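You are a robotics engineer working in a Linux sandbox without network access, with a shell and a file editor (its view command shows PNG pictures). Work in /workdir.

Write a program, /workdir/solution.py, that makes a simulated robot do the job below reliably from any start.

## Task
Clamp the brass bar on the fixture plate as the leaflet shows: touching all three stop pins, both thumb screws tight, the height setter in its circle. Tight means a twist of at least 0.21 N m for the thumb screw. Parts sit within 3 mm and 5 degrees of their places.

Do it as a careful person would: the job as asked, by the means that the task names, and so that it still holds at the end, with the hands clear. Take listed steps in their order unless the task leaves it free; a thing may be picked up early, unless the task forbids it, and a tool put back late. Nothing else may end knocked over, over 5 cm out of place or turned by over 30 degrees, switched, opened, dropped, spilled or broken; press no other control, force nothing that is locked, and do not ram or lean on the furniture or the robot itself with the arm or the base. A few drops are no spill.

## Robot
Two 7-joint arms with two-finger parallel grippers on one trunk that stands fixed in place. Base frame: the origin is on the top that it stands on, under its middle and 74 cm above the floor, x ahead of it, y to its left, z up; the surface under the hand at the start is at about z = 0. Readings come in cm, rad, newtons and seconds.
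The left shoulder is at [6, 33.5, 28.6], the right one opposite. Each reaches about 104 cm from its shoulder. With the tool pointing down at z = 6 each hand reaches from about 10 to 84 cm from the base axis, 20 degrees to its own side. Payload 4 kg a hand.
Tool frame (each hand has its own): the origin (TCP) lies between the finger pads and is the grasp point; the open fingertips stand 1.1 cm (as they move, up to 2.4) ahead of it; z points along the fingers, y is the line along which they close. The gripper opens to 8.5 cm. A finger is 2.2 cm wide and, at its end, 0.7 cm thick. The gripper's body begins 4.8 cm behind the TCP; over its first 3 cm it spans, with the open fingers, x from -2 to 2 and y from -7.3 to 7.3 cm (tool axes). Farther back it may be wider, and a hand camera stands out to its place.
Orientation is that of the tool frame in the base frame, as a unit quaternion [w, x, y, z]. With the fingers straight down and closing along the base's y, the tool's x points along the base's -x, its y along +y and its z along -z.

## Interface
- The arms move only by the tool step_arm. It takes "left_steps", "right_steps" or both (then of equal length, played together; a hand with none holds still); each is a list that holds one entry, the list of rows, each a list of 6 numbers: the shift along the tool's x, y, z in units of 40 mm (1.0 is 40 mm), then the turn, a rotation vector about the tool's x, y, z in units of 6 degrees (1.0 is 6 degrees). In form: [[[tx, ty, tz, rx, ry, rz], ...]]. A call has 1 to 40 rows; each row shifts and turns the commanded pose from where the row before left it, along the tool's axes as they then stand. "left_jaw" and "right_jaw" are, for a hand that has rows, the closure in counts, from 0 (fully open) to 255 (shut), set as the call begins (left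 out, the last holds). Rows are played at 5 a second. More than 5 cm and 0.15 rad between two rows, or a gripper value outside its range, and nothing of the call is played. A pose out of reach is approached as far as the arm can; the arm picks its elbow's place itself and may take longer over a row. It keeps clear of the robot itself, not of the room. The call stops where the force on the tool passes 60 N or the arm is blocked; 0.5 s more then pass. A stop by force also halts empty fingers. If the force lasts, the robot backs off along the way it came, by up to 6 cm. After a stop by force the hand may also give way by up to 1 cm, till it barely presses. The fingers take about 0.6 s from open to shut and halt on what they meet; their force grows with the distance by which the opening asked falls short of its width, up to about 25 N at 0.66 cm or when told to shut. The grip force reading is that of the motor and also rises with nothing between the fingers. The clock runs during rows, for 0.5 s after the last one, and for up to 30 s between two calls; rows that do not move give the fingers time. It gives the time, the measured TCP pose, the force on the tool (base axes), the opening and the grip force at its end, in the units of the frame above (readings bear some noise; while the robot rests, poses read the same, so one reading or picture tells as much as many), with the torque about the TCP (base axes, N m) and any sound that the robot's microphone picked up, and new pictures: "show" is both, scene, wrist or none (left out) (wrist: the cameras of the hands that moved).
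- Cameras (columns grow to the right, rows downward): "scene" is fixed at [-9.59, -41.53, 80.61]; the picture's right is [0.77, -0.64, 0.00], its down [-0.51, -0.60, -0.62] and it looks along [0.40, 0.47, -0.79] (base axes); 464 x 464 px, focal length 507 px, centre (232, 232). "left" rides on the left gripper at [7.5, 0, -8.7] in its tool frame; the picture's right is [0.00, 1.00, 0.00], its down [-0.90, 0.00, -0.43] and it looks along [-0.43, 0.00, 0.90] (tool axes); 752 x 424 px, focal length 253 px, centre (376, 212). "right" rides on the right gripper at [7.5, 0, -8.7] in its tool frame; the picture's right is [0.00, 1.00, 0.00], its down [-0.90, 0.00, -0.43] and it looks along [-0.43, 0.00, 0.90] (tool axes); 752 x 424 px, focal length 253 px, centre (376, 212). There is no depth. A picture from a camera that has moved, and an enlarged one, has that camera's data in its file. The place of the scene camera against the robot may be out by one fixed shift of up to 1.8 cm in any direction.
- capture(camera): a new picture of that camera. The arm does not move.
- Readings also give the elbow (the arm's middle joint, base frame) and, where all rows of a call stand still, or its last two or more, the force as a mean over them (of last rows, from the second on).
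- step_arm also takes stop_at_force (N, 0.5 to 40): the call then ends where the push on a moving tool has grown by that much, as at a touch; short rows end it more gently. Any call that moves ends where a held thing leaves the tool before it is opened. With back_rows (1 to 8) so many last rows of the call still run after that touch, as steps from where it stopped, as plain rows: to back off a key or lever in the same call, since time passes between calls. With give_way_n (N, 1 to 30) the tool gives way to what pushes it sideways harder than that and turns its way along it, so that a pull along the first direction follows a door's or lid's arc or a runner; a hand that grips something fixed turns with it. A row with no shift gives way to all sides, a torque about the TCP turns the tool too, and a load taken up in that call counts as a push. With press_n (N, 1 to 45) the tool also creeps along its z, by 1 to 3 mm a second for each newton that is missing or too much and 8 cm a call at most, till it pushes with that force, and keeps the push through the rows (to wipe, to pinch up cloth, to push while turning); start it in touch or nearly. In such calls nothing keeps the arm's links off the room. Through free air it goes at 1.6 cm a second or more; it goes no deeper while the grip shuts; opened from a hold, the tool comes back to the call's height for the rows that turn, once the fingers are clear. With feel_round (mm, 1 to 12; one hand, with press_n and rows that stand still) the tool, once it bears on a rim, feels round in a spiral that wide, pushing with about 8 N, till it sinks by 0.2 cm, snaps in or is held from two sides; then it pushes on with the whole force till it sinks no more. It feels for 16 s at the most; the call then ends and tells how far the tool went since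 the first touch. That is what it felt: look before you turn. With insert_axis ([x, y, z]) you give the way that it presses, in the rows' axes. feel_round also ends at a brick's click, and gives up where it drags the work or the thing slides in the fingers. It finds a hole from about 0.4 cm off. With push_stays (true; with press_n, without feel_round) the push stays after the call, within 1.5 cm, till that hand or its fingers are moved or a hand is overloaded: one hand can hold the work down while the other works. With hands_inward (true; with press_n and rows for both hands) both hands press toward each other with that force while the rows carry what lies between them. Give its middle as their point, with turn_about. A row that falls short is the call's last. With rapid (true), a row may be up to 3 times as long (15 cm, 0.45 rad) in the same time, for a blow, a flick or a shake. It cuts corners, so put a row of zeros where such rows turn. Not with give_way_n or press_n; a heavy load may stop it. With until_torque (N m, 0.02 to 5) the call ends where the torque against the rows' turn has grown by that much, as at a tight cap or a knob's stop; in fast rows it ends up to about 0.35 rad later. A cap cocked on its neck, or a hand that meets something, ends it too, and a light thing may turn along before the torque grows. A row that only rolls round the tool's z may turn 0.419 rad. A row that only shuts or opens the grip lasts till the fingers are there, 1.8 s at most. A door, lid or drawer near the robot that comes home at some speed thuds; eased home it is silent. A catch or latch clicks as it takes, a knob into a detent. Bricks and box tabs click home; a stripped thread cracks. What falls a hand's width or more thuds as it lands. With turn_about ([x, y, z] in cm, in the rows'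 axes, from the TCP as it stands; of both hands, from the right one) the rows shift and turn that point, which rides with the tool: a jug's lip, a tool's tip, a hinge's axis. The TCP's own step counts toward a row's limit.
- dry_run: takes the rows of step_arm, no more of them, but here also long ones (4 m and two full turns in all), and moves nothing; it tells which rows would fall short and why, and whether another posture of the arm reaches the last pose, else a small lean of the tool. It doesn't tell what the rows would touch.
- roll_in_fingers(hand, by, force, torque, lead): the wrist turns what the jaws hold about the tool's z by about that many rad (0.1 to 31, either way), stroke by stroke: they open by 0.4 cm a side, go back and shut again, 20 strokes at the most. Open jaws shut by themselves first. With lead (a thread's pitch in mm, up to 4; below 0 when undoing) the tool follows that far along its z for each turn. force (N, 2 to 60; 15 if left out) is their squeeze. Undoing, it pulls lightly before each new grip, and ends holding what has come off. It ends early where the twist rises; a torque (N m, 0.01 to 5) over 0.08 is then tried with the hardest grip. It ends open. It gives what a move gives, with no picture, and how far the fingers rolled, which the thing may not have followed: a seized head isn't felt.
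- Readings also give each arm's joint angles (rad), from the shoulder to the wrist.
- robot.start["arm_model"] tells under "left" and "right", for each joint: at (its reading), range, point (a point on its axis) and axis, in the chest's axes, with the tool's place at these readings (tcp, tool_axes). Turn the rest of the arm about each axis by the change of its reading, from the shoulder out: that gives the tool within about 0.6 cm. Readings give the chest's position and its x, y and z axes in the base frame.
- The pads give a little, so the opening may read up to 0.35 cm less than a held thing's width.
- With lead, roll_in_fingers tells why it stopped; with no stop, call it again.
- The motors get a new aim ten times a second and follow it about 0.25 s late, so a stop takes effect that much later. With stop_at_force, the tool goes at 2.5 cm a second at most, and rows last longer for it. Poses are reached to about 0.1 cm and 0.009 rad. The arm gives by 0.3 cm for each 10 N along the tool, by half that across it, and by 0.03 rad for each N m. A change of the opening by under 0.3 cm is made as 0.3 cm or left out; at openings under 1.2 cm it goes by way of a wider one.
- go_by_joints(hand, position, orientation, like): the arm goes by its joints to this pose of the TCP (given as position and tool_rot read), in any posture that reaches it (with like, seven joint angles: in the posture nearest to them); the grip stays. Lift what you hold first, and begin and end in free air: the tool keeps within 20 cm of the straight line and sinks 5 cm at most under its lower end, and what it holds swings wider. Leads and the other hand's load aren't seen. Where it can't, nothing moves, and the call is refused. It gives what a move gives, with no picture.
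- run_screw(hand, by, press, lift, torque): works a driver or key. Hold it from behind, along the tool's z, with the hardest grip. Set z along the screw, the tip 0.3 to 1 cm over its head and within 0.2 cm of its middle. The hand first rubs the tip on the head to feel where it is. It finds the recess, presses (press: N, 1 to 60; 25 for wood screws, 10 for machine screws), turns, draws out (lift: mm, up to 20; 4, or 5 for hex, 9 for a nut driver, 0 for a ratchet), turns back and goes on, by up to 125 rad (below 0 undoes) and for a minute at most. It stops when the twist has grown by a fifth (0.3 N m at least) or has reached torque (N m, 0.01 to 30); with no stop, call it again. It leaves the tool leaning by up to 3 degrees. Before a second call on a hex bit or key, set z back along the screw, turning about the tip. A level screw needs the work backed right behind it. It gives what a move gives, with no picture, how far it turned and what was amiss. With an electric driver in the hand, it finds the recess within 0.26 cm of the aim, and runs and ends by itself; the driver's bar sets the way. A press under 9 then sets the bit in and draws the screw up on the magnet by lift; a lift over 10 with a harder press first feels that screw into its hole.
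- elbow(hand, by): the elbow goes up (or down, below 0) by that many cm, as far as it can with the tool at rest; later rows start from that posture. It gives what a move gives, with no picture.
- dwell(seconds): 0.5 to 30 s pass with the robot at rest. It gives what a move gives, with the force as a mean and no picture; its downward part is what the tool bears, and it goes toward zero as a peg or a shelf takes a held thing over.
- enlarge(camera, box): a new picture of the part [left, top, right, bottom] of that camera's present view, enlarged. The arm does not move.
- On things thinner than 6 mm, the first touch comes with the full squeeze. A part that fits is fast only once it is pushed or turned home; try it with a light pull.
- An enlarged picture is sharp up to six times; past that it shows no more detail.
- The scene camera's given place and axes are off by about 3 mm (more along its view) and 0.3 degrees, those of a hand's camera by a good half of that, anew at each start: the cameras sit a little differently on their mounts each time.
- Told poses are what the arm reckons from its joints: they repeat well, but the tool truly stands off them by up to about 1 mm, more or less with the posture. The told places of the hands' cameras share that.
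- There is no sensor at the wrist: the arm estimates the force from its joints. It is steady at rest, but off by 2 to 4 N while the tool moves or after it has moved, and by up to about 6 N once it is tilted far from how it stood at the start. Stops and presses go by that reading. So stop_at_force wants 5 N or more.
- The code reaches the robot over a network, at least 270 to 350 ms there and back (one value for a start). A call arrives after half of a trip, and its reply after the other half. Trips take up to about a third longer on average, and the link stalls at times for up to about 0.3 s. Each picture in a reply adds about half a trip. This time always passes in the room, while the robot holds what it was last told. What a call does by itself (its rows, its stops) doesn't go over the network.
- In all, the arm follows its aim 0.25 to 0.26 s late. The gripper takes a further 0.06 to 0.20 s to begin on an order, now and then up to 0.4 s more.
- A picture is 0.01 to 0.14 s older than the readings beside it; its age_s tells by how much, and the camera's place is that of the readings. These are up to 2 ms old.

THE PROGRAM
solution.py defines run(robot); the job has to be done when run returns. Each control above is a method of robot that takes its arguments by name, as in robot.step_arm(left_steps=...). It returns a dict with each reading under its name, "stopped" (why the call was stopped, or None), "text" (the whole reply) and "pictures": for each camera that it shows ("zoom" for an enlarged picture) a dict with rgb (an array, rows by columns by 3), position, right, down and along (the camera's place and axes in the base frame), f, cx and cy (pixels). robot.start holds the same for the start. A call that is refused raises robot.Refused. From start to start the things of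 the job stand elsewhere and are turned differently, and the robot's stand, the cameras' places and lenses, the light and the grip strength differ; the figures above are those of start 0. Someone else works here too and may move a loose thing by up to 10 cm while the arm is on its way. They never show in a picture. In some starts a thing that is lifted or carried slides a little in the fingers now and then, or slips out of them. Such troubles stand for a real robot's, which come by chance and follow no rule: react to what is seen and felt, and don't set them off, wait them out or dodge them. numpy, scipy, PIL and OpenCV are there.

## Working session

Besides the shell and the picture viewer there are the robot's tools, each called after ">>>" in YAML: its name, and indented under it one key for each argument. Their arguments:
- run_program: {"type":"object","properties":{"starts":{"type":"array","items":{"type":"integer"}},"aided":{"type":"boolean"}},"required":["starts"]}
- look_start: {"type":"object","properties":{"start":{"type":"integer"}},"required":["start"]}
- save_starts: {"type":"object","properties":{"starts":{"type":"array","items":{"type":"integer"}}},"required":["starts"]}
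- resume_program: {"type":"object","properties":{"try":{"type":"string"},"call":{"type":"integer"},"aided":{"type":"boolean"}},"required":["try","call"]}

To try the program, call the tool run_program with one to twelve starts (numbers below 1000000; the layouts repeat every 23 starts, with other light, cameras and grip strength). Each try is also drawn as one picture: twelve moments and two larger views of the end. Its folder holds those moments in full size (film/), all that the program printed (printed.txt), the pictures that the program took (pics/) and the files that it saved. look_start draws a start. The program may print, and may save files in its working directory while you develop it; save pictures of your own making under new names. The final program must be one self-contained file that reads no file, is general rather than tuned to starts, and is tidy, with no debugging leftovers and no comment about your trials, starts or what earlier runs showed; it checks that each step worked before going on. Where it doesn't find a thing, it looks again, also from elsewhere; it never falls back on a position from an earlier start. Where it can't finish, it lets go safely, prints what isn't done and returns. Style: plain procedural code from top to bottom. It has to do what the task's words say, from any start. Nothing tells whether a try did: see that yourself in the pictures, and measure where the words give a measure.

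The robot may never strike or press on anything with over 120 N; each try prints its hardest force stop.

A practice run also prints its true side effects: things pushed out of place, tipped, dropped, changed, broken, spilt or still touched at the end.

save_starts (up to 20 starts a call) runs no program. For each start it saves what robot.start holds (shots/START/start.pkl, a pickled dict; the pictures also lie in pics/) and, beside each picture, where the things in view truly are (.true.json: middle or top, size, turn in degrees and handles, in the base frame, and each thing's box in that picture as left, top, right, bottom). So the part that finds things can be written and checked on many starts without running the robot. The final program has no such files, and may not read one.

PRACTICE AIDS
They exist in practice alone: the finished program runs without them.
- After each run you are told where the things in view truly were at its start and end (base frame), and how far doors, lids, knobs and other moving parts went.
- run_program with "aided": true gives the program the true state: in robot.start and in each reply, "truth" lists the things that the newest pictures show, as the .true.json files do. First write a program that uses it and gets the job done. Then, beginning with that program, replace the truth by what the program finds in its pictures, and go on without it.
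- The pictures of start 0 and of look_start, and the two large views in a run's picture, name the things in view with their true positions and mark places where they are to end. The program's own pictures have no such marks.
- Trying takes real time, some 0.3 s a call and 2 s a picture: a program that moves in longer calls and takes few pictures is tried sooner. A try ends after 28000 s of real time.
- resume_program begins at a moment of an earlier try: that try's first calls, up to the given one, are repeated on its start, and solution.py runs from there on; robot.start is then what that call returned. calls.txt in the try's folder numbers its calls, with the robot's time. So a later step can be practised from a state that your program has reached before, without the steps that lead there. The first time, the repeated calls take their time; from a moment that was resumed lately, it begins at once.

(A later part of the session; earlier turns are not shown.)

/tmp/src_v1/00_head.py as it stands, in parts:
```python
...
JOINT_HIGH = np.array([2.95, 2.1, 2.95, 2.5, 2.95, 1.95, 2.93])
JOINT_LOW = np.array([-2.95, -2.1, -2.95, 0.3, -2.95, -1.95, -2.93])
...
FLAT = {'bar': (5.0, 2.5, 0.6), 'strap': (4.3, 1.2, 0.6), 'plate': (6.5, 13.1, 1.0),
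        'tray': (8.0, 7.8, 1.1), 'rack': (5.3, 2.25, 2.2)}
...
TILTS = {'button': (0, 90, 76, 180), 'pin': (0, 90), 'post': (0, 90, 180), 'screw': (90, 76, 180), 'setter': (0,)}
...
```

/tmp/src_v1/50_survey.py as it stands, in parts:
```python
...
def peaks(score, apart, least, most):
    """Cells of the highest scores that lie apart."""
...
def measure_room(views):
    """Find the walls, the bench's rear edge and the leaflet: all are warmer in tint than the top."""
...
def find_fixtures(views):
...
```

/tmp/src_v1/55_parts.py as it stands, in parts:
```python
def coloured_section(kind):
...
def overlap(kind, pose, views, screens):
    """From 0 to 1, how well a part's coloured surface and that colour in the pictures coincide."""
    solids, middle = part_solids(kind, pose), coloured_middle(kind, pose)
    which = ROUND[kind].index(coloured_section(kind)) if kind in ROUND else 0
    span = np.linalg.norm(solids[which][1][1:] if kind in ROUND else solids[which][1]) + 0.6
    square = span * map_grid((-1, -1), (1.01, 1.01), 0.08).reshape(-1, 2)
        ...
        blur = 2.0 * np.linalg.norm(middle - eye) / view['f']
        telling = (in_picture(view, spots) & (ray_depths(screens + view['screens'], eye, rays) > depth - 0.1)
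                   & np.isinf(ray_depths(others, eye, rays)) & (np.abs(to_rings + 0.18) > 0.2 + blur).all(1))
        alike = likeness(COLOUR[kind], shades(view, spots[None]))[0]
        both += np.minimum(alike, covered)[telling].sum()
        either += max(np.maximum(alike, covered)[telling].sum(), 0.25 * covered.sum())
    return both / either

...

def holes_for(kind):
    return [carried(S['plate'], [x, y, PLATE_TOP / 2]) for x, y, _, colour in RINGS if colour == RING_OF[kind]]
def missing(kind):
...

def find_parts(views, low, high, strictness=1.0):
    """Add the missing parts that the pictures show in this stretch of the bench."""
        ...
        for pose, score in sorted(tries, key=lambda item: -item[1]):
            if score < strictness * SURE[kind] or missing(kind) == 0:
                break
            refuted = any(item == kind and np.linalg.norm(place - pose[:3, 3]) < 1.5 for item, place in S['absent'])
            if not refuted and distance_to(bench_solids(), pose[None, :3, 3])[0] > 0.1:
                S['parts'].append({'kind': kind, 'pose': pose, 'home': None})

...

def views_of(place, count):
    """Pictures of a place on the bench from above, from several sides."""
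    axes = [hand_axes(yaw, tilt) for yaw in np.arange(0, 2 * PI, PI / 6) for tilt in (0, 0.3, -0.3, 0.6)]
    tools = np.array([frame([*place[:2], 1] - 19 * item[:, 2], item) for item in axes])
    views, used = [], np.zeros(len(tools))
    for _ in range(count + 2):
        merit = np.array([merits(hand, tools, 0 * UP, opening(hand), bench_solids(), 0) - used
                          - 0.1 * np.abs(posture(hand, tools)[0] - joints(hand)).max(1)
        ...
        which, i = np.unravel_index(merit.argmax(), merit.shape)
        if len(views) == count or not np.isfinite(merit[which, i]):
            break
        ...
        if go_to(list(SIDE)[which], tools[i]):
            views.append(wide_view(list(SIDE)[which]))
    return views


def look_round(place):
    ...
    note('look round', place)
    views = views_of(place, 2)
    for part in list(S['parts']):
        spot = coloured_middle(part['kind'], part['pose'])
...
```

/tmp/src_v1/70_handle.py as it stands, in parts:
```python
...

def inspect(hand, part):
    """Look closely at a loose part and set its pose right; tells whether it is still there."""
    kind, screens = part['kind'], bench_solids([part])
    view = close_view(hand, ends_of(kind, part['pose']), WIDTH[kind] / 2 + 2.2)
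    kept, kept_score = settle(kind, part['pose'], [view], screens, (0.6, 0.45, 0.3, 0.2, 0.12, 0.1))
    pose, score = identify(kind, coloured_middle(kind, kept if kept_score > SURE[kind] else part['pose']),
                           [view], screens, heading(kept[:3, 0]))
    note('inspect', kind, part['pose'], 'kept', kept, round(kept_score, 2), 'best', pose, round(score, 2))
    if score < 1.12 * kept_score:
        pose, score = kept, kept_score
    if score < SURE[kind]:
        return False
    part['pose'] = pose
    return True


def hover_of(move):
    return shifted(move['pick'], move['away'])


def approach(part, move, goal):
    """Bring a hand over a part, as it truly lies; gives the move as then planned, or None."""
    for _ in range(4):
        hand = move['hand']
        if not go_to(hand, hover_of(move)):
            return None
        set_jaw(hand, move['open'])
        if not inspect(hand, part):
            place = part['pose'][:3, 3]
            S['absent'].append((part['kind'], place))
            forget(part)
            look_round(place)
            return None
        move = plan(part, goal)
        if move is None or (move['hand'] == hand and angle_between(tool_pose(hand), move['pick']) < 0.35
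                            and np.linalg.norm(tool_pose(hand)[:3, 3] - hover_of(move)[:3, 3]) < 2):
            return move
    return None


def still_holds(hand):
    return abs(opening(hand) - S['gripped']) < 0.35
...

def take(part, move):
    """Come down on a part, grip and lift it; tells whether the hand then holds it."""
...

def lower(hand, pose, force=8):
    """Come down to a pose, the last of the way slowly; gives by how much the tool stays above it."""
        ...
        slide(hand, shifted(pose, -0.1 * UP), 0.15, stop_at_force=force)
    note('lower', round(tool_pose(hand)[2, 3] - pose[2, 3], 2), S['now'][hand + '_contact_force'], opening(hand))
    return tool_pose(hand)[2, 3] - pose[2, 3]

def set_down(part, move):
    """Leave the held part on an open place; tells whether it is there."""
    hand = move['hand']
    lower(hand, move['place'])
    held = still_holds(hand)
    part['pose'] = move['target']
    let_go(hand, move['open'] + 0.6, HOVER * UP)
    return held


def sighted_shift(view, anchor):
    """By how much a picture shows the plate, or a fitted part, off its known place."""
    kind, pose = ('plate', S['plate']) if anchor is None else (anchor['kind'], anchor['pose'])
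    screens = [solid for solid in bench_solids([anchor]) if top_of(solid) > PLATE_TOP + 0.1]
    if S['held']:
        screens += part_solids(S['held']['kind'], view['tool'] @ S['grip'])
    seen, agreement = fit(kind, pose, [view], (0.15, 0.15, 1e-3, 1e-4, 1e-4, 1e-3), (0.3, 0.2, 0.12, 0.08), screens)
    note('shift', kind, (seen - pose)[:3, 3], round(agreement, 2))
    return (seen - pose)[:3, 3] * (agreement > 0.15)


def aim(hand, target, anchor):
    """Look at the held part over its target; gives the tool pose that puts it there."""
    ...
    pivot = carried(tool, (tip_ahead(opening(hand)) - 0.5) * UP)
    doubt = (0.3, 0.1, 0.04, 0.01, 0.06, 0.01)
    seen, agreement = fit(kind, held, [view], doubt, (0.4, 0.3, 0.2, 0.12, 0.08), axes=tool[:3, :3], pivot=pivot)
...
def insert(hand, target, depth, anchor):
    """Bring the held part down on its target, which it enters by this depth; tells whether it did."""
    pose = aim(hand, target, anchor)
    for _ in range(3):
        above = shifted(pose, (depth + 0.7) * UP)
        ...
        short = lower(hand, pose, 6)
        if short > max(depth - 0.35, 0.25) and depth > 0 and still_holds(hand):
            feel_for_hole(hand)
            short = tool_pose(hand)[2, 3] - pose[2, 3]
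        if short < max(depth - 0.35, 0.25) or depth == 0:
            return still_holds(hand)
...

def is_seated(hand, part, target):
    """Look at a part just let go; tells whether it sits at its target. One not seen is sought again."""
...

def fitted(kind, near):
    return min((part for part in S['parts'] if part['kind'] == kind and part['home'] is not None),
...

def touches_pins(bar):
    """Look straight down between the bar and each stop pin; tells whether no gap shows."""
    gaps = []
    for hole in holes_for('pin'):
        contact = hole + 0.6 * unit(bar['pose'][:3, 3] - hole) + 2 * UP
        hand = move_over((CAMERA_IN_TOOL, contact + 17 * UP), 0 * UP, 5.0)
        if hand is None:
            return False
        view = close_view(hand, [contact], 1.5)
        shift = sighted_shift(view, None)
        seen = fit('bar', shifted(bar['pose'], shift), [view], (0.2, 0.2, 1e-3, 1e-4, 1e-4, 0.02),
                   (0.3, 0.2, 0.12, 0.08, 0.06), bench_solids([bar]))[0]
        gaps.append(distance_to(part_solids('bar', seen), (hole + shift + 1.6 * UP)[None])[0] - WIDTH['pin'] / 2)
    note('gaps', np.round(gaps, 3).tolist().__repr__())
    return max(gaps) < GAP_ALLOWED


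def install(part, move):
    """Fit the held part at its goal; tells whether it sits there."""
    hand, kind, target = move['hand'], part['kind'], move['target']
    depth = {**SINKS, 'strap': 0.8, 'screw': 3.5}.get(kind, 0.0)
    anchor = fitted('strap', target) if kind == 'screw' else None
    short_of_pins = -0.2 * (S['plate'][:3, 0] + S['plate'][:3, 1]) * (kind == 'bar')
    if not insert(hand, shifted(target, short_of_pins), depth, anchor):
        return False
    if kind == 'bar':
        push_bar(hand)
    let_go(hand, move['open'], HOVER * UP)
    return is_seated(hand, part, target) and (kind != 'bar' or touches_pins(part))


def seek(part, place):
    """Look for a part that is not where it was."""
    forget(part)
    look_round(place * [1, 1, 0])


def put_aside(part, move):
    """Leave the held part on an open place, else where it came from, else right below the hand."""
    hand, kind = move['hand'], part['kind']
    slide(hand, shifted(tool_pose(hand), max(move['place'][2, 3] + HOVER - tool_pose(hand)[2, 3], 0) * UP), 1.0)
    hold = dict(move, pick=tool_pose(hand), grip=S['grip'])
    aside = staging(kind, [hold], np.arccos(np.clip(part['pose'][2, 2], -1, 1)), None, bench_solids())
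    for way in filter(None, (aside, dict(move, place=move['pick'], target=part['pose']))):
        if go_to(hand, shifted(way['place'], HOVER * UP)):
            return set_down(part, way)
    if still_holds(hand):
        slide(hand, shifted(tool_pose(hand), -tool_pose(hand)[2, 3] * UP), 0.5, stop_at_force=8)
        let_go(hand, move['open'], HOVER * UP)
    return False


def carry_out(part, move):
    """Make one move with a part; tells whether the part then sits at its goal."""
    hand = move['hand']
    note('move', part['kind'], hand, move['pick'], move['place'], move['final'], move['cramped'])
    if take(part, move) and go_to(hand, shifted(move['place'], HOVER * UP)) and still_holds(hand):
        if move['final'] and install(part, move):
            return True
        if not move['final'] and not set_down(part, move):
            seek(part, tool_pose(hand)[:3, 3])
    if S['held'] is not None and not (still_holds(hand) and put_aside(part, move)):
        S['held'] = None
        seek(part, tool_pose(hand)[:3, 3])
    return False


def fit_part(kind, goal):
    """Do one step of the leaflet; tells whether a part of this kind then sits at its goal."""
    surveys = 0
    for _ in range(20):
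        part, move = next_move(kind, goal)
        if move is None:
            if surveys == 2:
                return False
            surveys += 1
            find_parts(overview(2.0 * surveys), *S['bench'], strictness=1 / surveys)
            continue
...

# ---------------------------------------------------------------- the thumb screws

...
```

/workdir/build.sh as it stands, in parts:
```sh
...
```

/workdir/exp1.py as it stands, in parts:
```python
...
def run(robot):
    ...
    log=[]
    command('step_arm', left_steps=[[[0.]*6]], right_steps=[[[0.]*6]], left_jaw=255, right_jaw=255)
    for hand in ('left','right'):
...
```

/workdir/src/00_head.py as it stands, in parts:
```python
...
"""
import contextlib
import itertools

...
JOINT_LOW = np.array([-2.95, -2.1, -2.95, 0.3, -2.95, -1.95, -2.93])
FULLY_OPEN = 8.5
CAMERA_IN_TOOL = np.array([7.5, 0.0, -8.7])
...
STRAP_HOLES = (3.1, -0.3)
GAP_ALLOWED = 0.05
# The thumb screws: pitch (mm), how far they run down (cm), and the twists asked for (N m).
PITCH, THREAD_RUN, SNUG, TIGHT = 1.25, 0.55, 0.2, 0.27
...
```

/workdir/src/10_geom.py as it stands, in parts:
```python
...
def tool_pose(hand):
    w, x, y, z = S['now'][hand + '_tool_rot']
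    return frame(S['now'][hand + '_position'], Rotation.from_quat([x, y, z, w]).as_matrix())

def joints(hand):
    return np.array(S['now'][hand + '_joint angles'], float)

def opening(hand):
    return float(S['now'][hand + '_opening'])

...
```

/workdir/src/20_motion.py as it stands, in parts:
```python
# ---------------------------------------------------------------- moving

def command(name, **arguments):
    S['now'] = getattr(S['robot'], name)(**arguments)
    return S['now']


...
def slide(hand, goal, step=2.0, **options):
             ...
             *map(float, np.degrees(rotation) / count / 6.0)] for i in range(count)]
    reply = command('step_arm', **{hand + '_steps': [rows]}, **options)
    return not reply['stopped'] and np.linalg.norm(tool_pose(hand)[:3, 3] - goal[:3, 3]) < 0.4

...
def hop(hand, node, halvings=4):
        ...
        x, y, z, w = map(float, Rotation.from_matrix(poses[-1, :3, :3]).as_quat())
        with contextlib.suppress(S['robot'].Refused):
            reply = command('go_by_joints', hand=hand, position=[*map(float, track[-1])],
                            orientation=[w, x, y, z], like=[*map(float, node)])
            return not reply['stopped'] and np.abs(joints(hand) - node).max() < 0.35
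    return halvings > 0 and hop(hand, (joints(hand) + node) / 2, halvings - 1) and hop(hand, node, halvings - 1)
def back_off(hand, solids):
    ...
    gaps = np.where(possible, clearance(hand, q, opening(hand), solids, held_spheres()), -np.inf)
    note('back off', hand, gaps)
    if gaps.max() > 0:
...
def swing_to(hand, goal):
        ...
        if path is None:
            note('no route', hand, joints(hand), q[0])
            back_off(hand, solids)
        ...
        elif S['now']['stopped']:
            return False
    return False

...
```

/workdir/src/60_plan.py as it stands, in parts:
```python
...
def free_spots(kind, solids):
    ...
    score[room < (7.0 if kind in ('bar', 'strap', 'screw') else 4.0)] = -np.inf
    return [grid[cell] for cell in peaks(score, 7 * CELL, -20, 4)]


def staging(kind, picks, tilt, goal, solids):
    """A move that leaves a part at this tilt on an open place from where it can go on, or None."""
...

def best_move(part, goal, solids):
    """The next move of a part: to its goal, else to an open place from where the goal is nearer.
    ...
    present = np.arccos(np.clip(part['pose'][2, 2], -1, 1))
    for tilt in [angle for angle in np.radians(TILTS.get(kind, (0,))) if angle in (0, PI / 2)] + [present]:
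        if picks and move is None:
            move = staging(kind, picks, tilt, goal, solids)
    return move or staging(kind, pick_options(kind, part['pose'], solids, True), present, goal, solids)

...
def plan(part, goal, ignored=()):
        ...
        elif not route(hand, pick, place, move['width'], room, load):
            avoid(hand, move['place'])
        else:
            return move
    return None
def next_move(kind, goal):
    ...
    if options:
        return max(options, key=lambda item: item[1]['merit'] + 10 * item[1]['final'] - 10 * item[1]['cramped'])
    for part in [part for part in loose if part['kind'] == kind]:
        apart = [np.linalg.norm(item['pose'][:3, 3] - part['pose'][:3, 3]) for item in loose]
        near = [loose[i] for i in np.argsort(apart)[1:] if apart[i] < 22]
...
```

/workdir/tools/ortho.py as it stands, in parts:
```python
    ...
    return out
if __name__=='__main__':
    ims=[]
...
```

```bash
cd /workdir && python3 - <<'EOF'
def sub(p, pairs):
    s=open(p).read()
    for a,b in pairs:
        assert a in s,(p,a)
        s=s.replace(a,b)
    open(p,'w').write(s)
sub('src/00_head.py',[('import contextlib\n','')])
sub('src/20_motion.py',[('''    S['now'] = getattr(S['robot'], name)(**arguments)
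    return S['now']
''','''    """Give the robot an order and keep its readings; tells whether it took the order."""
    try:
        S['now'] = getattr(S['robot'], name)(**arguments)
    except S['robot'].Refused:
        return False
    return True
'''),('''    reply = command('step_arm', **{hand + '_steps': [rows]}, **options)
    return not reply['stopped'] and np.linalg.norm''','''    command('step_arm', **{hand + '_steps': [rows]}, **options)
    return not S['now']['stopped'] and np.linalg.norm'''),
('''        with contextlib.suppress(S['robot'].Refused):
            reply = command('go_by_joints', hand=hand, position=[*map(float, track[-1])],
                            orientation=[w, x, y, z], like=[*map(float, node)])
            return not reply['stopped'] and''','''        if command('go_by_joints', hand=hand, position=[*map(float, track[-1])],
                   orientation=[w, x, y, z], like=[*map(float, node)]):
            return not S['now']['stopped'] and''')])
sub('src/55_parts.py',[('''        telling = (in_picture(view, spots) & (ray_depths(screens + view['screens'], eye, rays) > depth - 0.1)
                   & np.isinf(ray_depths(others, eye, rays)) & (np.abs(to_rings + 0.18) > 0.2 + blur).all(1))
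        alike = likeness(COLOUR[kind], shades(view, spots[None]))[0]
        both += np.minimum(alike, covered)[telling].sum()
        either += max(np.maximum(alike, covered)[telling].sum(), 0.25 * covered.sum())
''','''        shown = (in_picture(view, spots) & (ray_depths(screens + view['screens'], eye, rays) > depth - 0.1)
                 & (np.abs(to_rings + 0.18) > 0.2 + blur).all(1))
        telling = shown & np.isinf(ray_depths(others, eye, rays))
        vague = shown & covered & ~telling
        alike = likeness(COLOUR[kind], shades(view, spots[None]))[0]
        both += np.minimum(alike, covered)[telling].sum() + 0.12 * alike[vague].sum()
        either += max(np.maximum(alike, covered)[telling].sum() + 0.25 * vague.sum(), 0.25 * covered.sum())
'''),
('''coincide."""''','''coincide.

    Where a thing of the same colour lies behind the part, a match says little.
    """'''),
('''            if score < strictness * SURE[kind] or missing(kind) == 0:
                break
            refuted = any(item == kind and np.linalg.norm(place - pose[:3, 3]) < 1.5 for item, place in S['absent'])
            if not refuted and distance_to(bench_solids(), pose[None, :3, 3])[0] > 0.1:
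''','''            if (missing(kind) and score > 0 and score > strictness * SURE[kind] * (1 + 0.5 * doubts(kind, pose))
                    and distance_to(bench_solids(), pose[None, :3, 3])[0] > 0.1):
'''),
('''def find_parts(''','''def doubts(kind, pose):
    """How often a close look has failed to show such a part at this place."""
    return sum(item == kind and np.linalg.norm(place - pose[:3, 3]) < 1.5 for item, place in S['doubted'])


def find_parts('''),
('''def views_of(place, count):
    """Pictures of a place on the bench from above, from several sides."""
''','''def viewpoints(place, count):
    """Bring a hand over a place on the bench from several sides in turn, and name it each time."""
'''),
('''    views, used = [], np.zeros(len(tools))
    for _ in range(count + 2):
''','''    used = np.zeros(len(tools))
    for _ in range(count + 2):
'''),
('''        if len(views) == count or not''','''        if count == 0 or not'''),
('''            views.append(wide_view(list(SIDE)[which]))
    return views
''','''            count -= 1
            yield list(SIDE)[which]
'''),
('''    views = views_of(place, 2)
''','''    views = [wide_view(hand) for hand in viewpoints(place, 2)]
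'''),
])
s=open('src/70_handle.py').read()
def between(a,b): return s[s.index(a):s.index(b)]
new = between('# ------','def inspect(') + '''def inspect(hand, part):
    """Look closely at a loose part and set its pose right; tells whether it is still there."""
    kind, screens = part['kind'], bench_solids([part])
    view = close_view(hand, ends_of(kind, part['pose']), WIDTH[kind] / 2 + 2.5)
    kept, kept_score = settle(kind, part['pose'], [view], screens, (0.6, 0.45, 0.3, 0.2, 0.12, 0.1))
    tries = [(kept, 1.12 * kept_score)]
    tries.append(identify(kind, coloured_middle(kind, kept), [view], screens, heading(kept[:3, 0])))
    if kind in ROUND and tries[-1][1] < 1.5 * SURE[kind]:
        tries.append(identify(kind, strongest_colour(kind, part['pose'], view), [view], screens))
    pose, score = max(tries, key=lambda item: item[1])
    note('inspect', kind, part['pose'], [(item, round(value, 2)) for item, value in tries])
    if score < SURE[kind] / (1 + 0.5 * min(doubts(kind, part['pose']), 2)):
        return False
    part['pose'] = pose
    return True


def adjusted(part, move):
    """A move carried over to where its part is now seen, if that is near and still clear; else None."""
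    was, solids = move['pick'] @ move['grip'], bench_solids([part])
    pose = min(variants(part['kind'], part['pose']), key=lambda item: angle_between(item, was))
    pick = pose @ np.linalg.inv(move['grip'])
    merit = merits(move['hand'], pick[None], move['away'], move['open'], solids, floor_under(pose, solids))
    near = angle_between(pose, was) < 0.2 and np.linalg.norm((pose - was)[:3, 3]) < 1.5
    return dict(move, pick=pick) if near and np.isfinite(merit[0]) else None


def approach(part, move, goal):
    """Bring a hand over a part, as it truly lies; gives the move as then planned, or None."""
    for _ in range(4):
        hand = move['hand']
        if not go_to(hand, hover_of(move)):
            break
        set_jaw(hand, move['open'])
        if not inspect(hand, part):
            S['doubted'].append((part['kind'], part['pose'][:3, 3]))
            seek(part, part['pose'][:3, 3])
            break
        ready = adjusted(part, move)
        move = ready or plan(part, goal)
        if ready or move is None:
            return move
    avoid(move['hand'], move['pick'])
    return None


''' + between('def still_holds(','def take(') + '''def close_on(move):
    """Come down from over a part and grip it; tells whether the fingers found its width."""
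    hand = move['hand']
    reached = slide(hand, hover_of(move)) and slide(hand, move['pick'], 0.4, stop_at_force=10)
    if reached:
        set_jaw(hand, 0)
    note('grip', reached, opening(hand), tool_pose(hand)[:3, 3] - move['pick'][:3, 3])
    if reached and abs(opening(hand) - move['width']) < 0.5:
        return True
    let_go(hand, move['open'], hover_of(move)[:3, 3] - tool_pose(hand)[:3, 3])
    avoid(hand, move['pick'])
    return False


def take(part, move):
    """Grip a part and lift it; tells whether the hand then holds it."""
    hand = move['hand']
    if not close_on(move):
        return False
    S.update(held=part, gripped=opening(hand), grip=np.linalg.inv(tool_pose(hand)) @ move['pick'] @ move['grip'])
    if not move['cramped']:
        S['grip'][1, 3] = 0
    slide(hand, shifted(tool_pose(hand), move['away']), 1.0)
    return still_holds(hand)


''' + between('def lower(','def set_down(') + '''def set_down(part, move):
    """Leave the held part on an open place, and look for it there if it did not come down as meant."""
    hand = move['hand']
    as_meant = lower(hand, move['place']) < 0.5 and still_holds(hand)
    part['pose'] = move['target']
    let_go(hand, move['open'] + 0.6, HOVER * UP)
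    if not as_meant:
        seek(part, part['pose'][:3, 3])


def sighted_shift(views, anchor=None):
    """By how much pictures show the plate, or a fitted part, off its known place."""
    kind, pose = ('plate', S['plate']) if anchor is None else (anchor['kind'], anchor['pose'])
    screens = [solid for solid in bench_solids([anchor]) if top_of(solid) > PLATE_TOP + 0.1]
    if S['held']:
        screens += part_solids(S['held']['kind'], views[0]['tool'] @ S['grip'])
    seen, agreement = fit(kind, pose, views, (0.15, 0.15, 1e-3, 1e-4, 1e-4, 1e-3), (0.3, 0.2, 0.12, 0.08), screens)
    note('shift', kind, (seen - pose)[:3, 3], round(agreement, 2))
    return (seen - pose)[:3, 3] * (agreement > 0.15)


''' + between('def aim(','def is_seated(').replace('sighted_shift(view, anchor)','sighted_shift([view], anchor)').replace('(0.3, 0.1, 0.04,','(0.3, 0.1, 0.015,') + '''def sighted_pose(hand, part, target):
    """The pose at which a close look shows a part on or near its target, or None."""
    kind, screens = part['kind'], bench_solids([part])
    view = close_view(hand, ends_of(kind, target), WIDTH[kind] / 2 + 2.5)
    part['pose'] = target
    shift = sighted_shift([view])
    doubt = (0.015, 0.015, 0.5, 1e-4, 1e-4, 1e-4) if kind in RING_OF else (0.4, 0.4, 1e-3, 1e-4, 1e-4, 0.05)
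    seen, agreement = fit(kind, shifted(target, shift), [view], doubt, (0.5, 0.35, 0.2, 0.12, 0.08), screens)
    score = agreement * (1.0 if kind == 'strap' else overlap(kind, seen, [view], screens))
    note('seated', kind, (seen - target)[:3, 3] - shift, round(np.degrees(angle_between(seen, target)), 1), round(score, 2))
    return shifted(seen, -shift) if score > SURE[kind] else None


def is_seated(hand, part, target):
    """Look at a part, from other sides too if need be; tells whether it sits at its target."""
    kind = part['kind']
    for hand in itertools.chain([hand], viewpoints(target[:3, 3], 2)):
        pose = sighted_pose(hand, part, target)
        if pose is None:
            continue
        off = (pose - target)[:3, 3]
        if np.hypot(*off[:2]) < OFF_ALLOWED.get(kind, 0.35) and off[2] < 0.6 and angle_between(pose, target) < 0.07:
            part['pose'] = target if kind in RING_OF else pose
            return True
        if kind not in RING_OF:
            part['pose'] = pose
            return False
    seek(part, target[:3, 3])
    return False


''' + between('def fitted(','def touches_pins(') + '''def touches_pins(bar):
    """Look straight down between the bar and each stop pin; tells whether no gap shows."""
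    holes, views = np.array(holes_for('pin')), []
    contacts = holes + 0.6 * unit(bar['pose'][:3, 3] - holes) + 2 * UP
    hand = move_over((CAMERA_IN_TOOL, contacts.mean(0) + 17 * UP), 0 * UP, 5.0)
    if hand is None:
        return False
    for contact in contacts:
        slide(hand, shifted(tool_pose(hand), contact + 17 * UP - carried(tool_pose(hand), CAMERA_IN_TOOL)))
        views.append(close_view(hand, [contact], 3.0))
    shift, gaps = sighted_shift(views), []
    for hole, view in zip(holes, views):
        seen = fit('bar', shifted(bar['pose'], shift), [view], (0.2, 0.2, 1e-3, 1e-4, 1e-4, 0.02),
                   (0.3, 0.2, 0.12, 0.08, 0.06), bench_solids([bar]))[0]
        gaps.append(distance_to(part_solids('bar', seen), (hole + shift + 1.6 * UP)[None])[0] - WIDTH['pin'] / 2)
    note('gaps', np.round(gaps, 3).tolist().__repr__())
    return max(gaps) < GAP_ALLOWED


def push_home(bar):
    """See that the bar touches its pins, and push it again while it does not."""
    for _ in range(3):
        if touches_pins(bar):
            return
        picks = [pick for pick in pick_options('bar', bar['pose'], bench_solids([bar])) if suits('bar', pick['grip'])]
        if picks and go_to(picks[0]['hand'], hover_of(picks[0])):
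            hand = picks[0]['hand']
            set_jaw(hand, picks[0]['open'])
            if close_on(picks[0]):
                push_bar(hand)
                let_go(hand, picks[0]['open'], HOVER * UP)
                bar['pose'] = bar['home']


''' + between('def install(','def put_aside(').replace(" and (kind != 'bar' or touches_pins(part))","").replace('''        return False
    if kind == 'bar':''','''        avoid(hand, move['place'])
        return False
    if kind == 'bar':''') + '''def put_aside(part, move):
    """Leave the held part on an open place, else where it came from, else right below the hand."""
    hand, kind = move['hand'], part['kind']
    slide(hand, shifted(tool_pose(hand), max(move['place'][2, 3] + HOVER - tool_pose(hand)[2, 3], 0) * UP), 1.0)
    hold = dict(move, pick=tool_pose(hand), grip=S['grip'])
    aside = staging(kind, [hold], np.arccos(np.clip(part['pose'][2, 2], -1, 1)), None, bench_solids())
    for way in filter(None, (aside, dict(move, place=move['pick'], target=part['pose']))):
        if opening(hand) > EMPTY and go_to(hand, shifted(way['place'], HOVER * UP)):
            set_down(part, way)
            return
    if opening(hand) > EMPTY:
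        lay_down(hand)


def lay_down(hand):
    """Lower whatever the hand holds till it touches, and let go."""
    slide(hand, shifted(tool_pose(hand), -tool_pose(hand)[2, 3] * UP), 0.5, stop_at_force=8)
    set_jaw(hand, min(opening(hand) + PLAY, FULLY_OPEN))
    slide(hand, shifted(tool_pose(hand), HOVER * UP), 1.2)


def carry_out(part, move):
    """Make one move with a part; tells whether the part then sits at its goal."""
    hand = move['hand']
    note('move', part['kind'], hand, move['pick'], move['place'], move['final'], move['cramped'])
    if take(part, move) and go_to(hand, shifted(move['place'], HOVER * UP)) and still_holds(hand):
        if not move['final']:
            set_down(part, move)
        elif install(part, move):
            return True
    if S['held'] is not None and opening(hand) > EMPTY:
        put_aside(part, move)
    if S['held'] is not None:
        S['held'] = None
        seek(part, tool_pose(hand)[:3, 3])
    return False


def fit_part(kind, goal):
    """Do one step of the leaflet; tells whether a part of this kind then sits at its goal."""
    note('step', kind)
    S['avoided'], surveys = [], 0
    for _ in range(24):
        part, move = next_move(kind, goal)
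        if move is None:
            if surveys == 3:
                break
            S['avoided'], surveys = [], surveys + 1
            look_again(kind, surveys)
            continue
        move = approach(part, move, goal if part['kind'] == kind else None)
        if move is not None and carry_out(part, move):
            part['home'] = goal
            return True
    return False


def look_again(kind, count):
    """Seek afresh the loose parts of a kind, then all over the bench those that are missing."""
    note('look again', kind, count)
    for part in [part for part in S['parts'] if part['kind'] == kind and part['home'] is None]:
        seek(part, part['pose'][:3, 3])
    if missing(kind):
        find_parts(overview(2.0 * count), *S['bench'], strictness=1.25 - 0.25 * count)


def fit_all(steps):
    """Do steps in their order, and again those whose part a last look does not show in its place."""
    for _ in range(3):
        for kind, goal in steps:
            if not any(part['home'] is goal for part in S['parts']) and not fit_part(kind, goal):
                return False
        hand = move_over((CAMERA_IN_TOOL, S['plate'][:3, 3] + 24 * UP), 0 * UP, 5.0)
        parts = [part for part in S['parts'] if any(part['home'] is goal for _, goal in steps)]
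        for part in parts if hand and len(parts) > 1 else []:
            if not is_seated(hand, part, part['home']):
                part['home'] = None
        if all(part['home'] is not None for part in parts):
            return True
    return False


'''
open('src/70_handle.py','w').write(new)
print(s[s.index('# ---------------------------------------------------------------- the thumb screws'):][:10])
EOF
cat > src/80_clamp.py <<'EOF'
# ---------------------------------------------------------------- the thumb screws

def twist(hand, screw, angle, torque, force=15):
    """Turn the knob between the fingers; tells whether its twist rose to the torque."""
    if not command('roll_in_fingers', hand=hand, by=angle, force=force, torque=torque, lead=np.sign(angle) * PITCH):
        return False
    screw['turned'] = screw.get('turned', 0) + np.sign(angle) * abs(S['now'].get('fingers rolled', 0))
    note('twist', angle, torque, S['now'].get('fingers rolled'), tool_pose(hand))
    return 'twist' in (S['now']['stopped'] or '')


def run_down(hand, screw):
    """Turn a screw till it bears on its strap; a stop long before that is tried again."""
    stops = 0
    for _ in range(6):
        stops += twist(hand, screw, 13, SNUG)
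        if stops == 3 or (stops and screw.get('turned', 0) > 0.7 * THREAD_RUN / PITCH * 20 * PI):
            return True
    return False


def tighten(hand, screw):
    """Give a screw a hard last stroke, then test that it holds the torque."""
    for _ in range(4):
        twist(hand, screw, 0.6, 2 * TIGHT, 60)
        if twist(hand, screw, 0.4, TIGHT):
            return True
    return False


def loosen(hand, screw):
    return not twist(hand, screw, -3, 3 * TIGHT, 60)


def work_knob(screw, action):
    """Bring the fingers round a screw's knob, do the action and draw back; tells whether it worked."""
    knob = screw['pose'][:3, 3] + 1.7 * UP
    hand = move_over((tip_ahead(WIDTH['screw']) * UP, knob), HOVER * UP, WIDTH['screw'] + 1.2)
    if hand is None:
        return False
    shift = sighted_shift([close_view(hand, [knob], 4.0)], fitted('strap', screw['pose']))
    worked = slide(hand, shifted(tool_pose(hand), shift - HOVER * UP), 0.4, stop_at_force=10) and action(hand, screw)
    slide(hand, shifted(tool_pose(hand), HOVER * UP), 1.2)
    if worked:
        screw['pose'] = shifted(screw['home'], -THREAD_RUN * UP)
    return worked


def clamp(bar):
    """Tighten both screws evenly with the bar against its pins; gives what is not done."""
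    screws = [part for part in S['parts'] if part['kind'] == 'screw']
    S['avoided'], touching = [], True
    for _ in range(3):
        for screw in screws if not touching else []:
            work_knob(screw, loosen)
        push_home(bar)
        snug = [work_knob(screw, run_down) for screw in screws]
        tight = [seated and work_knob(screw, tighten) for screw, seated in zip(screws, snug)]
        touching = touches_pins(bar)
        if touching and all(tight):
            break
    return ['a thumb screw is not tight'] * (not all(tight)) + ['the bar does not touch all three pins'] * (not touching)


EOF
cat > src/90_run.py <<'EOF'
# ---------------------------------------------------------------- the job

def do_job():
    """Work through the leaflet; gives what is not done."""
    if not survey():
        return ['everything, since the fixture plate was not found']
    steps, undone = goals(), []
    for kinds in (SINKS, ['bar'], ['strap'], ['screw'], ['setter']):
        if not fit_all([step for step in steps if step[0] in kinds]):
            return undone + ['no part is fitted at the place of a ' + kind for kind, goal in steps
                             if not any(part['home'] is goal for part in S['parts'])]
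        if 'bar' in kinds:
            push_home(fitted('bar', S['plate']))
        if 'screw' in kinds:
            undone += clamp(fitted('bar', S['plate']))
    return undone


def run(robot):
    S.update(robot=robot, now=robot.start, parts=[], held=None, doubted=[], avoided=[], white={},
             mount={hand: nominal_mount() for hand in SIDE}, bench=(np.array([0, -48.0]), np.array([62, 50.0])),
             fixed={'unseen': [box(frame([70, 0, 0]), (25, 45, 24)), box(frame([72, 0, 100]), (10, 200, 100)),
                               box(frame([0, -62, 100]), (200, 10, 100))]})
    undone = do_job()
    for hand in SIDE:
        swing_to(hand, rest_pose(hand))
    print('Not done: ' + '; '.join(undone) + '.' if undone else 'Done.')
EOF
python3 - <<'EOF'
def sub(p, pairs):
    s=open(p).read()
    for a,b in pairs:
        assert a in s,(p,a)
        s=s.replace(a,b)
    open(p,'w').write(s)
sub('/workdir/src/00_head.py',[('GAP_ALLOWED = 0.05\n','''# How far a fitted part may seem off its place, and the bar off a pin.
OFF_ALLOWED, GAP_ALLOWED = {'setter': 0.2, 'bar': 0.6}, 0.05
'''),('FULLY_OPEN = 8.5','FULLY_OPEN, EMPTY = 8.5, 0.3')])
sub('/workdir/src/55_parts.py',[('''def holes_for(''','''def strongest_colour(kind, pose, view):
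    """The spot within a few cm of a round part at which one picture shows most of its colour."""
    middle = coloured_middle(kind, pose)
    grid = map_grid(middle[:2] - 2.5, middle[:2] + 2.6, CELL)
    layer = overhead([view], grid, middle[2], lambda shade: likeness(COLOUR[kind], shade))[0][..., 0]
    layer = ndimage.gaussian_filter(layer, 0.7 * coloured_section(kind)[0] / CELL, mode='constant')
    return np.array([*grid[np.unravel_index(layer.argmax(), layer.shape)], middle[2]])


def holes_for(''')])
EOF
./build.sh dev; python3 -m pyflakes solution.py 2>/dev/null | head; cat /tmp/t3.py
```

```text
# --------
1856 solution.py
import sys,time; sys.path.insert(0,'/workdir/tools')
from ld import *
g=src(); globals().update(g)
verbose=len(sys.argv)<4
for s in map(int,sys.argv[1:]):
    views,truth=setup(g,s); T=tparts(truth)
    measure_room(views); ok=find_fixtures(views); t0=time.time()
    good=[];bad=[]
    def dbg(kind,places,tries):
        for (sp,_),(pose,sc) in zip(places,tries):
            if pose is None: continue
            t=min([t for t in T if t['kind']==kind],key=lambda t:np.linalg.norm(pose[:3,3]-t['centre'])); e=np.linalg.norm(pose[:3,3]-t['centre'])
            (good if e<(1.5 if kind!='strap' else 4) else bad).append((sc,kind,t['centre']))
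            if verbose: print('  ',sp.round(1),desc(kind,pose),'%.2f'%sc,'| err %.2f'%e,t['tilt'],t['yaw'])
    g['DEBUG']=dbg
    find_parts(views,(-100,-100),(100,100))
    msg=[]
    for t in T:
        c=[p for p in S['parts'] if p['kind']==t['kind']]
        p=min(c,key=lambda p:np.linalg.norm(p['pose'][:3,3]-t['centre'])) if c else None
        e=np.linalg.norm(p['pose'][:3,3]-t['centre']) if p else 99
        tl=np.degrees(np.arccos(np.clip(p['pose'][2,2],-1,1))) if p else 0
        if t['kind']=='pin' and tl>170: tl=0
        if e>0.45 or abs(tl-t['tilt'])>20: msg.append('%s%s t%d e%.1f got t%.0f'%(t['kind'],t['centre'],t['tilt'],e,tl))
    print(s,'%.0fs'%(time.time()-t0),' '.join('%s %.2f/%.2f'%(k[:3],min(max([x[0] for x in good if x[2]==t['centre']],default=0) for t in T if t['kind']==k),max([x[0] for x in bad if x[1]==k],default=0)) for k in WANTED),msg)
```

```bash
cd /workdir && python3 - <<'EOF'
def sub(p, pairs):
    s=open(p).read()
    for a,b in pairs:
        assert a in s,(p,a)
        s=s.replace(a,b)
    open(p,'w').write(s)
sub('/workdir/src/70_handle.py',[('''    pose = aim(hand, target, anchor)
    for _ in range(3):''','''    pose, allowed = aim(hand, target, anchor), max(depth - 0.35, 0.45)
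    for _ in range(3):'''),("short > max(depth - 0.35, 0.25) and","short > allowed and"),("if short < max(depth - 0.35, 0.25) or depth == 0:","if short < allowed:")])
EOF
cat > tools/sim.py <<'EOF'
"""offline kinematic test of planner + routes: sim.py SEED LAYOUT..."""
import sys,time,pickle,os; sys.path.insert(0,'/workdir/tools')
from ld import *
g=src(); LOG=[]; g['note']=lambda *a:LOG.append(a); globals().update(g)
class Refused(Exception): pass
class Fake:
    Refused=Refused
    def __init__(s,now): s.q={h:np.array(now[h+'_joint angles']) for h in SIDE}; s.w={h:8.5 for h in SIDE}; s.n=0; s.t=0
    def reply(s,stopped=None):
        r={'stopped':stopped,'time_s':s.t}
        for h in SIDE:
            T=forward(h,s.q[h])[2][0]; x,y,z,w=Rotation.from_matrix(T[:3,:3]).as_quat()
            r.update({h+'_position':T[:3,3],h+'_tool_rot':[w,x,y,z],h+'_joint angles':s.q[h].copy(),h+'_opening':s.w[h],h+'_contact_force':[0,0,0]})
        return r
    def go_by_joints(s,hand,position,orientation,like): s.t+=3+2*np.abs(s.q[hand]-like).max(); s.q[hand]=np.array(like); s.n+=1; return s.reply()
    def roll_in_fingers(s,**k): r=s.reply('twist'); r['fingers rolled']=25; return r
    def step_arm(s,**k):
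        h='left' if 'left_steps' in k else 'right'; T=forward(h,s.q[h])[2][0]; s.t+=1.5
        for row in k[h+'_steps'][0]:
            if not np.any(row): continue
            T=T@frame(np.array(row[:3])*4,turn(np.radians(np.array(row[3:])*6)))
            q,ok=posture(h,T[None],s.q[h]); q=q[0]
            if (q>JOINT_LOW-.09).all() and (q<JOINT_HIGH+[.09,.09,.09,.03,.09,.09,.12]).all(): s.q[h]=q
            else: LOG.append(('short',h,q)); break
        if h+'_jaw' in k: s.w[h]=s.width if k[h+'_jaw']==255 else 8.51-k[h+'_jaw']*.0335
        return s.reply()
def world(s):
    f=f'/tmp/world{s}.pkl'
    if not os.path.exists(f):
        views,truth=setup(g,s); T=tparts(truth); measure_room(views); find_fixtures(views)
        pickle.dump(({k:(v if k!='now' else {a:b for a,b in v.items() if a!='pictures'}) for k,v in S.items()},T),open(f,'wb'))
    W,T=pickle.load(open(f,'rb')); S.clear(); S.update(W); S.update(avoided=[],doubted=[])
    S['parts']=[dict(kind=t['kind'],pose=true_pose(g,t),home=None) for t in T]
def scatter(p,rng,far,drop):
    k=p['kind']; sol=bench_solids([p])
    for _ in range(50):
        a=rng.uniform(0,2*PI); spot=coloured_middle(k,p['pose'])[:2]+far*np.sqrt(rng.random())*np.array([np.cos(a),np.sin(a)])
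        tilt=np.arccos(np.clip(p['pose'][2,2],-1,1)); yaw=heading(p['pose'][:3,0] if k in FLAT or abs(np.cos(tilt))>.9 else p['pose'][:3,2])
        if drop: tilt=np.radians(rng.choice(TILTS.get(k,(0,))[:3 if k!='screw' else 2])); yaw=rng.uniform(0,2*PI)
        if far<2 and k=='screw': tilt=np.radians(rng.choice([90,90,76])); yaw+=rng.normal(0,.1)
        pose=resting_pose(k,spot,0,tilt,yaw); sp=load_spheres(k,pose)
        if (distance_to(sol,sp[:,:3])-sp[:,3]).min()>(.05 if drop or far<2 else 1) and (spot>S['bench'][0]+[8,3]).all() and spot[1]<S['plate'][1,3]+48: p['pose']=pose; return
def play(s,seed):
    world(s); rng=np.random.default_rng(1000*seed+s); R=Fake(S['now']); S['robot']=R; S['now']=R.reply(); LOG.clear()
    if seed:
        for p in S['parts']:
            if rng.random()<.35: scatter(p,rng,10,rng.random()<.5)
    def close(move,_c=close_on): R.width=move['width']; return _c(move)
    def down(part,move,_d=set_down):
        _d(part,move)
        if part['kind'] in ROUND and abs(part['pose'][2,2])<.9: scatter(part,rng,.8,False)
    def seated(hand,part,target): part['pose']=target; return True
    g.update(close_on=close,set_down=down,inspect=lambda h,p:True,seek=lambda p,pl:LOG.append(('seek',)),look_again=lambda k,c:LOG.append(('again',)),is_seated=seated,
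        aim=lambda h,t,a:t@np.linalg.inv(S['grip']),close_view=lambda *a:None,sighted_shift=lambda *a:0*UP,fit=lambda k,p,*a,**kw:(p,1),survey=lambda:True)
    t0=time.time(); res=do_job(); out=''
    for a in LOG:
        if a[0]=='step': out+=' '
        if a[0]=='move': out+=('C' if a[6] else '')+(a[2][0] if a[5] else '[%s]'%a[1][:2])
        if a[0] in('avoided','no route','again','short','seek','back off'): out+={'avoided':'!','no route':'?','again':'A','short':'S','seek':'K','back off':'B'}[a[0]]
    kind=res[0].split()[-1] if res else None
    return '%d/%d %.0fs sim %.0fs%s'%(s,seed,time.time()-t0,R.t,out)+(' FAIL '+str([desc(kind,p['pose']) for p in S['parts'] if p['kind']==kind and p['home'] is None])+res[0][-25:] if res else '')
if __name__=='__main__':
    for s in map(int,sys.argv[2:]): print(play(s,int(sys.argv[1])),flush=True)
EOF
export OMP_NUM_THREADS=1; (timeout 560 python3 tools/sim.py 0 $(seq 0 11) > /tmp/s0.txt 2>&1 & timeout 560 python3 tools/sim.py 0 $(seq 12 22) > /tmp/s1.txt 2>&1; wait); cat /tmp/s0.txt /tmp/s1.txt | cut -c1-250
```

```text
0/0 11s sim 666s l r [bu]r r r r r r l l l [sc]r [sc]l [se]l
1/0 8s sim 568s r r r r r r r r ![ba]l r l l [sc]r r
2/0 8s sim 619s r r r r r r r l [ba]r l l r [sc]r [se]r
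3/0 11s sim 689s l [bu]r [bu]r r l l r l r r [st]r [sc]r [sc]l l
4/0 9s sim 622s l l l r r [pi]r r r [ba]l l r l C[sc]l l
5/0 11s sim 679s l r [bu]r l [pi]l [pi]l l l r r r [sc]l [sc]r l
6/0 26s sim 370s r [bu]![bu][bu][bu][bu][bu][bu][bu][bu][bu][bu][bu][bu][bu][bu][bu][bu][bu][bu][bu][bu][bu][bu][bu] FAIL ['button(14.0,9.0,1.1) t180 y-180', 'button(15.9,29.3,1.1) t0 y-180'] at the place of a button
7/0 11s sim 692s r r r l [pi]r [pi]l r r r r l l [sc]r [se]l
8/0 12s sim 753s r [bu]r [bu][bu]r r r [pi]r r l [ba]r r r [sc]r C[sc]l l
9/0 13s sim 800s [po]l l [bu]l l l [pi]l l [po]l l l [st]r ![sc]r ![sc]r r
10/0 12s sim 747s r r [bu]r r [pi]r C[pi][pi]r r l l l r [sc]r [sc][sc]r r
11/0 8s sim 573s l r [bu]r r r l l [po]l l l r l l l
12/0 12s sim 670s r l r l l [pi]r r [po]r r r r [sc][sc]r [sc]l l
13/0 19s sim 722s r r r r r l l C[po][po]l r l [st]r !![sc][sc]r !!C[sc]!r r
14/0 11s sim 707s r [bu]r [bu]l l l [pi]l l l r l [st]r r [sc]r r
15/0 9s sim 619s r r r r r r l [po]l l l [st]r l [sc]r r
16/0 8s sim 639s l l [bu]l l r r l [po]l l r l l r l
17/0 11s sim 723s r r C[bu][bu]r r l [pi]r r [po]r [ba]l l r l [sc]r r
18/0 10s sim 643s l l [bu]r r r r r [po]l l l [st]l l [sc]l r
19/0 11s sim 677s r r C[bu]r r r r [po]r [po]l l r l [sc]l C[sc]l r
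20/0 10s sim 701s l r [bu][bu]l r l [pi]r r l l l l [sc]r [sc]l l
21/0 9s sim 660s l l [bu][bu]l r r [pi]l l [po]r r r r l [sc]l l
22/0 9s sim 570s r r C[bu]r r r r r [po]r [ba]r r r l l l
```

```bash
cd /workdir && python3 - <<'EOF'
s=open('src/60_plan.py').read()
a=s.index('def staging('); b=s.index('def best_move(')
s=s[:a]+'''def resting_poses(kind, spot, tilt):
    lying = kind in FLAT or np.sin(tilt) > 0.5
    return [resting_pose(kind, spot, 0, tilt, yaw) for yaw in np.arange(8 if lying else 1) * PI / 4]


def leads_on(kind, pose, goal, solids):
    """Whether a part at this pose can be fitted, or else be turned a quarter nearer to upright."""
    picks = pick_options(kind, pose, solids)
    if is_upright(pose) or (kind == 'screw' and pose[2, 2] > -0.9):
        return bool(transfer(kind, picks, goal, solids, True))
    return any(transfer(kind, picks, target, solids, False)
               for target in resting_poses(kind, pose[:2, 3], PI / 2 * (pose[2, 2] < -0.9)))


def staging(kind, picks, tilt, goal, solids):
    """A move that leaves a part at this tilt on an open place from where it can go on, or None."""
    for spot in free_spots(kind, solids) if picks else []:
        moves = [transfer(kind, picks, target, solids, False) for target in resting_poses(kind, spot, tilt)]
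        for move in sorted(filter(None, moves), key=lambda item: -item['merit']):
            if goal is None or leads_on(kind, move['target'], goal, solids):
                return move
    return None


'''+s[b:]
s=s.replace("peaks(score, 7 * CELL, -20, 4)]","peaks(score, 7 * CELL, -20, 7)]")
s=s.replace('''    for tilt in [angle for angle in np.radians(TILTS.get(kind, (0,))) if angle in (0, PI / 2)] + [present]:
        if picks and move is None:
            move = staging(kind, picks, tilt, goal, solids)
''','''    for tilt in [angle for angle in np.radians(TILTS.get(kind, (0,))) if angle in (0, PI / 2)] + [present]:
        move = move or staging(kind, picks, tilt, goal, solids)
''')
s=s.replace('''        return max(options, key=lambda item: item[1]['merit'] + 10 * item[1]['final'] - 10 * item[1]['cramped'])
''','''        return max(options, key=lambda item: item[1]['merit'] + 10 * item[1]['final'] - 10 * item[1]['cramped']
                   - 4 * max(item[0].get('moves', 0) - 2, 0))
''')
open('src/60_plan.py','w').write(s)
s=open('src/70_handle.py').read()
s=s.replace('''    hand = move['hand']
    note('move',''','''    hand, part['moves'] = move['hand'], part.get('moves', 0) + 1
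    note('move',''')
open('src/70_handle.py','w').write(s)
EOF
cat > tools/sims.sh <<'EOF'
#!/bin/bash
# sims.sh SEED1 SEED2 : prints only the notable ones
cd /workdir; export OMP_NUM_THREADS=1 OPENBLAS_NUM_THREADS=1
timeout 570 python3 tools/sim.py $1 $(seq 0 22) > /tmp/s0.txt 2>&1 & timeout 570 python3 tools/sim.py $2 $(seq 0 22) > /tmp/s1.txt 2>&1; wait
cat /tmp/s0.txt /tmp/s1.txt | wc -l; cat /tmp/s0.txt /tmp/s1.txt | grep -E 'FAIL|[?ASKB]|!!!|\]!*C?\[..\]!*C?\[..\]!*C?\[|Error|line' | cut -c1-330
EOF
chmod +x tools/sims.sh; tools/sims.sh 0 1; grep '^6/' /tmp/s0.txt
```

```text
46
6/0 18s sim 815s r [bu]![bu]l ![bu][bu]l l l l l r l l l ![sc]r ![sc]l [se]l
```

```bash
cd /workdir && tools/sims.sh 2 3
```

```text
46
11/3 20s sim 604s l !!!!!!!!r [bu]r r r l r r l l r l [sc]l l
```

```bash
cd /workdir
./build.sh dev
```

```text
1865 solution.py
```

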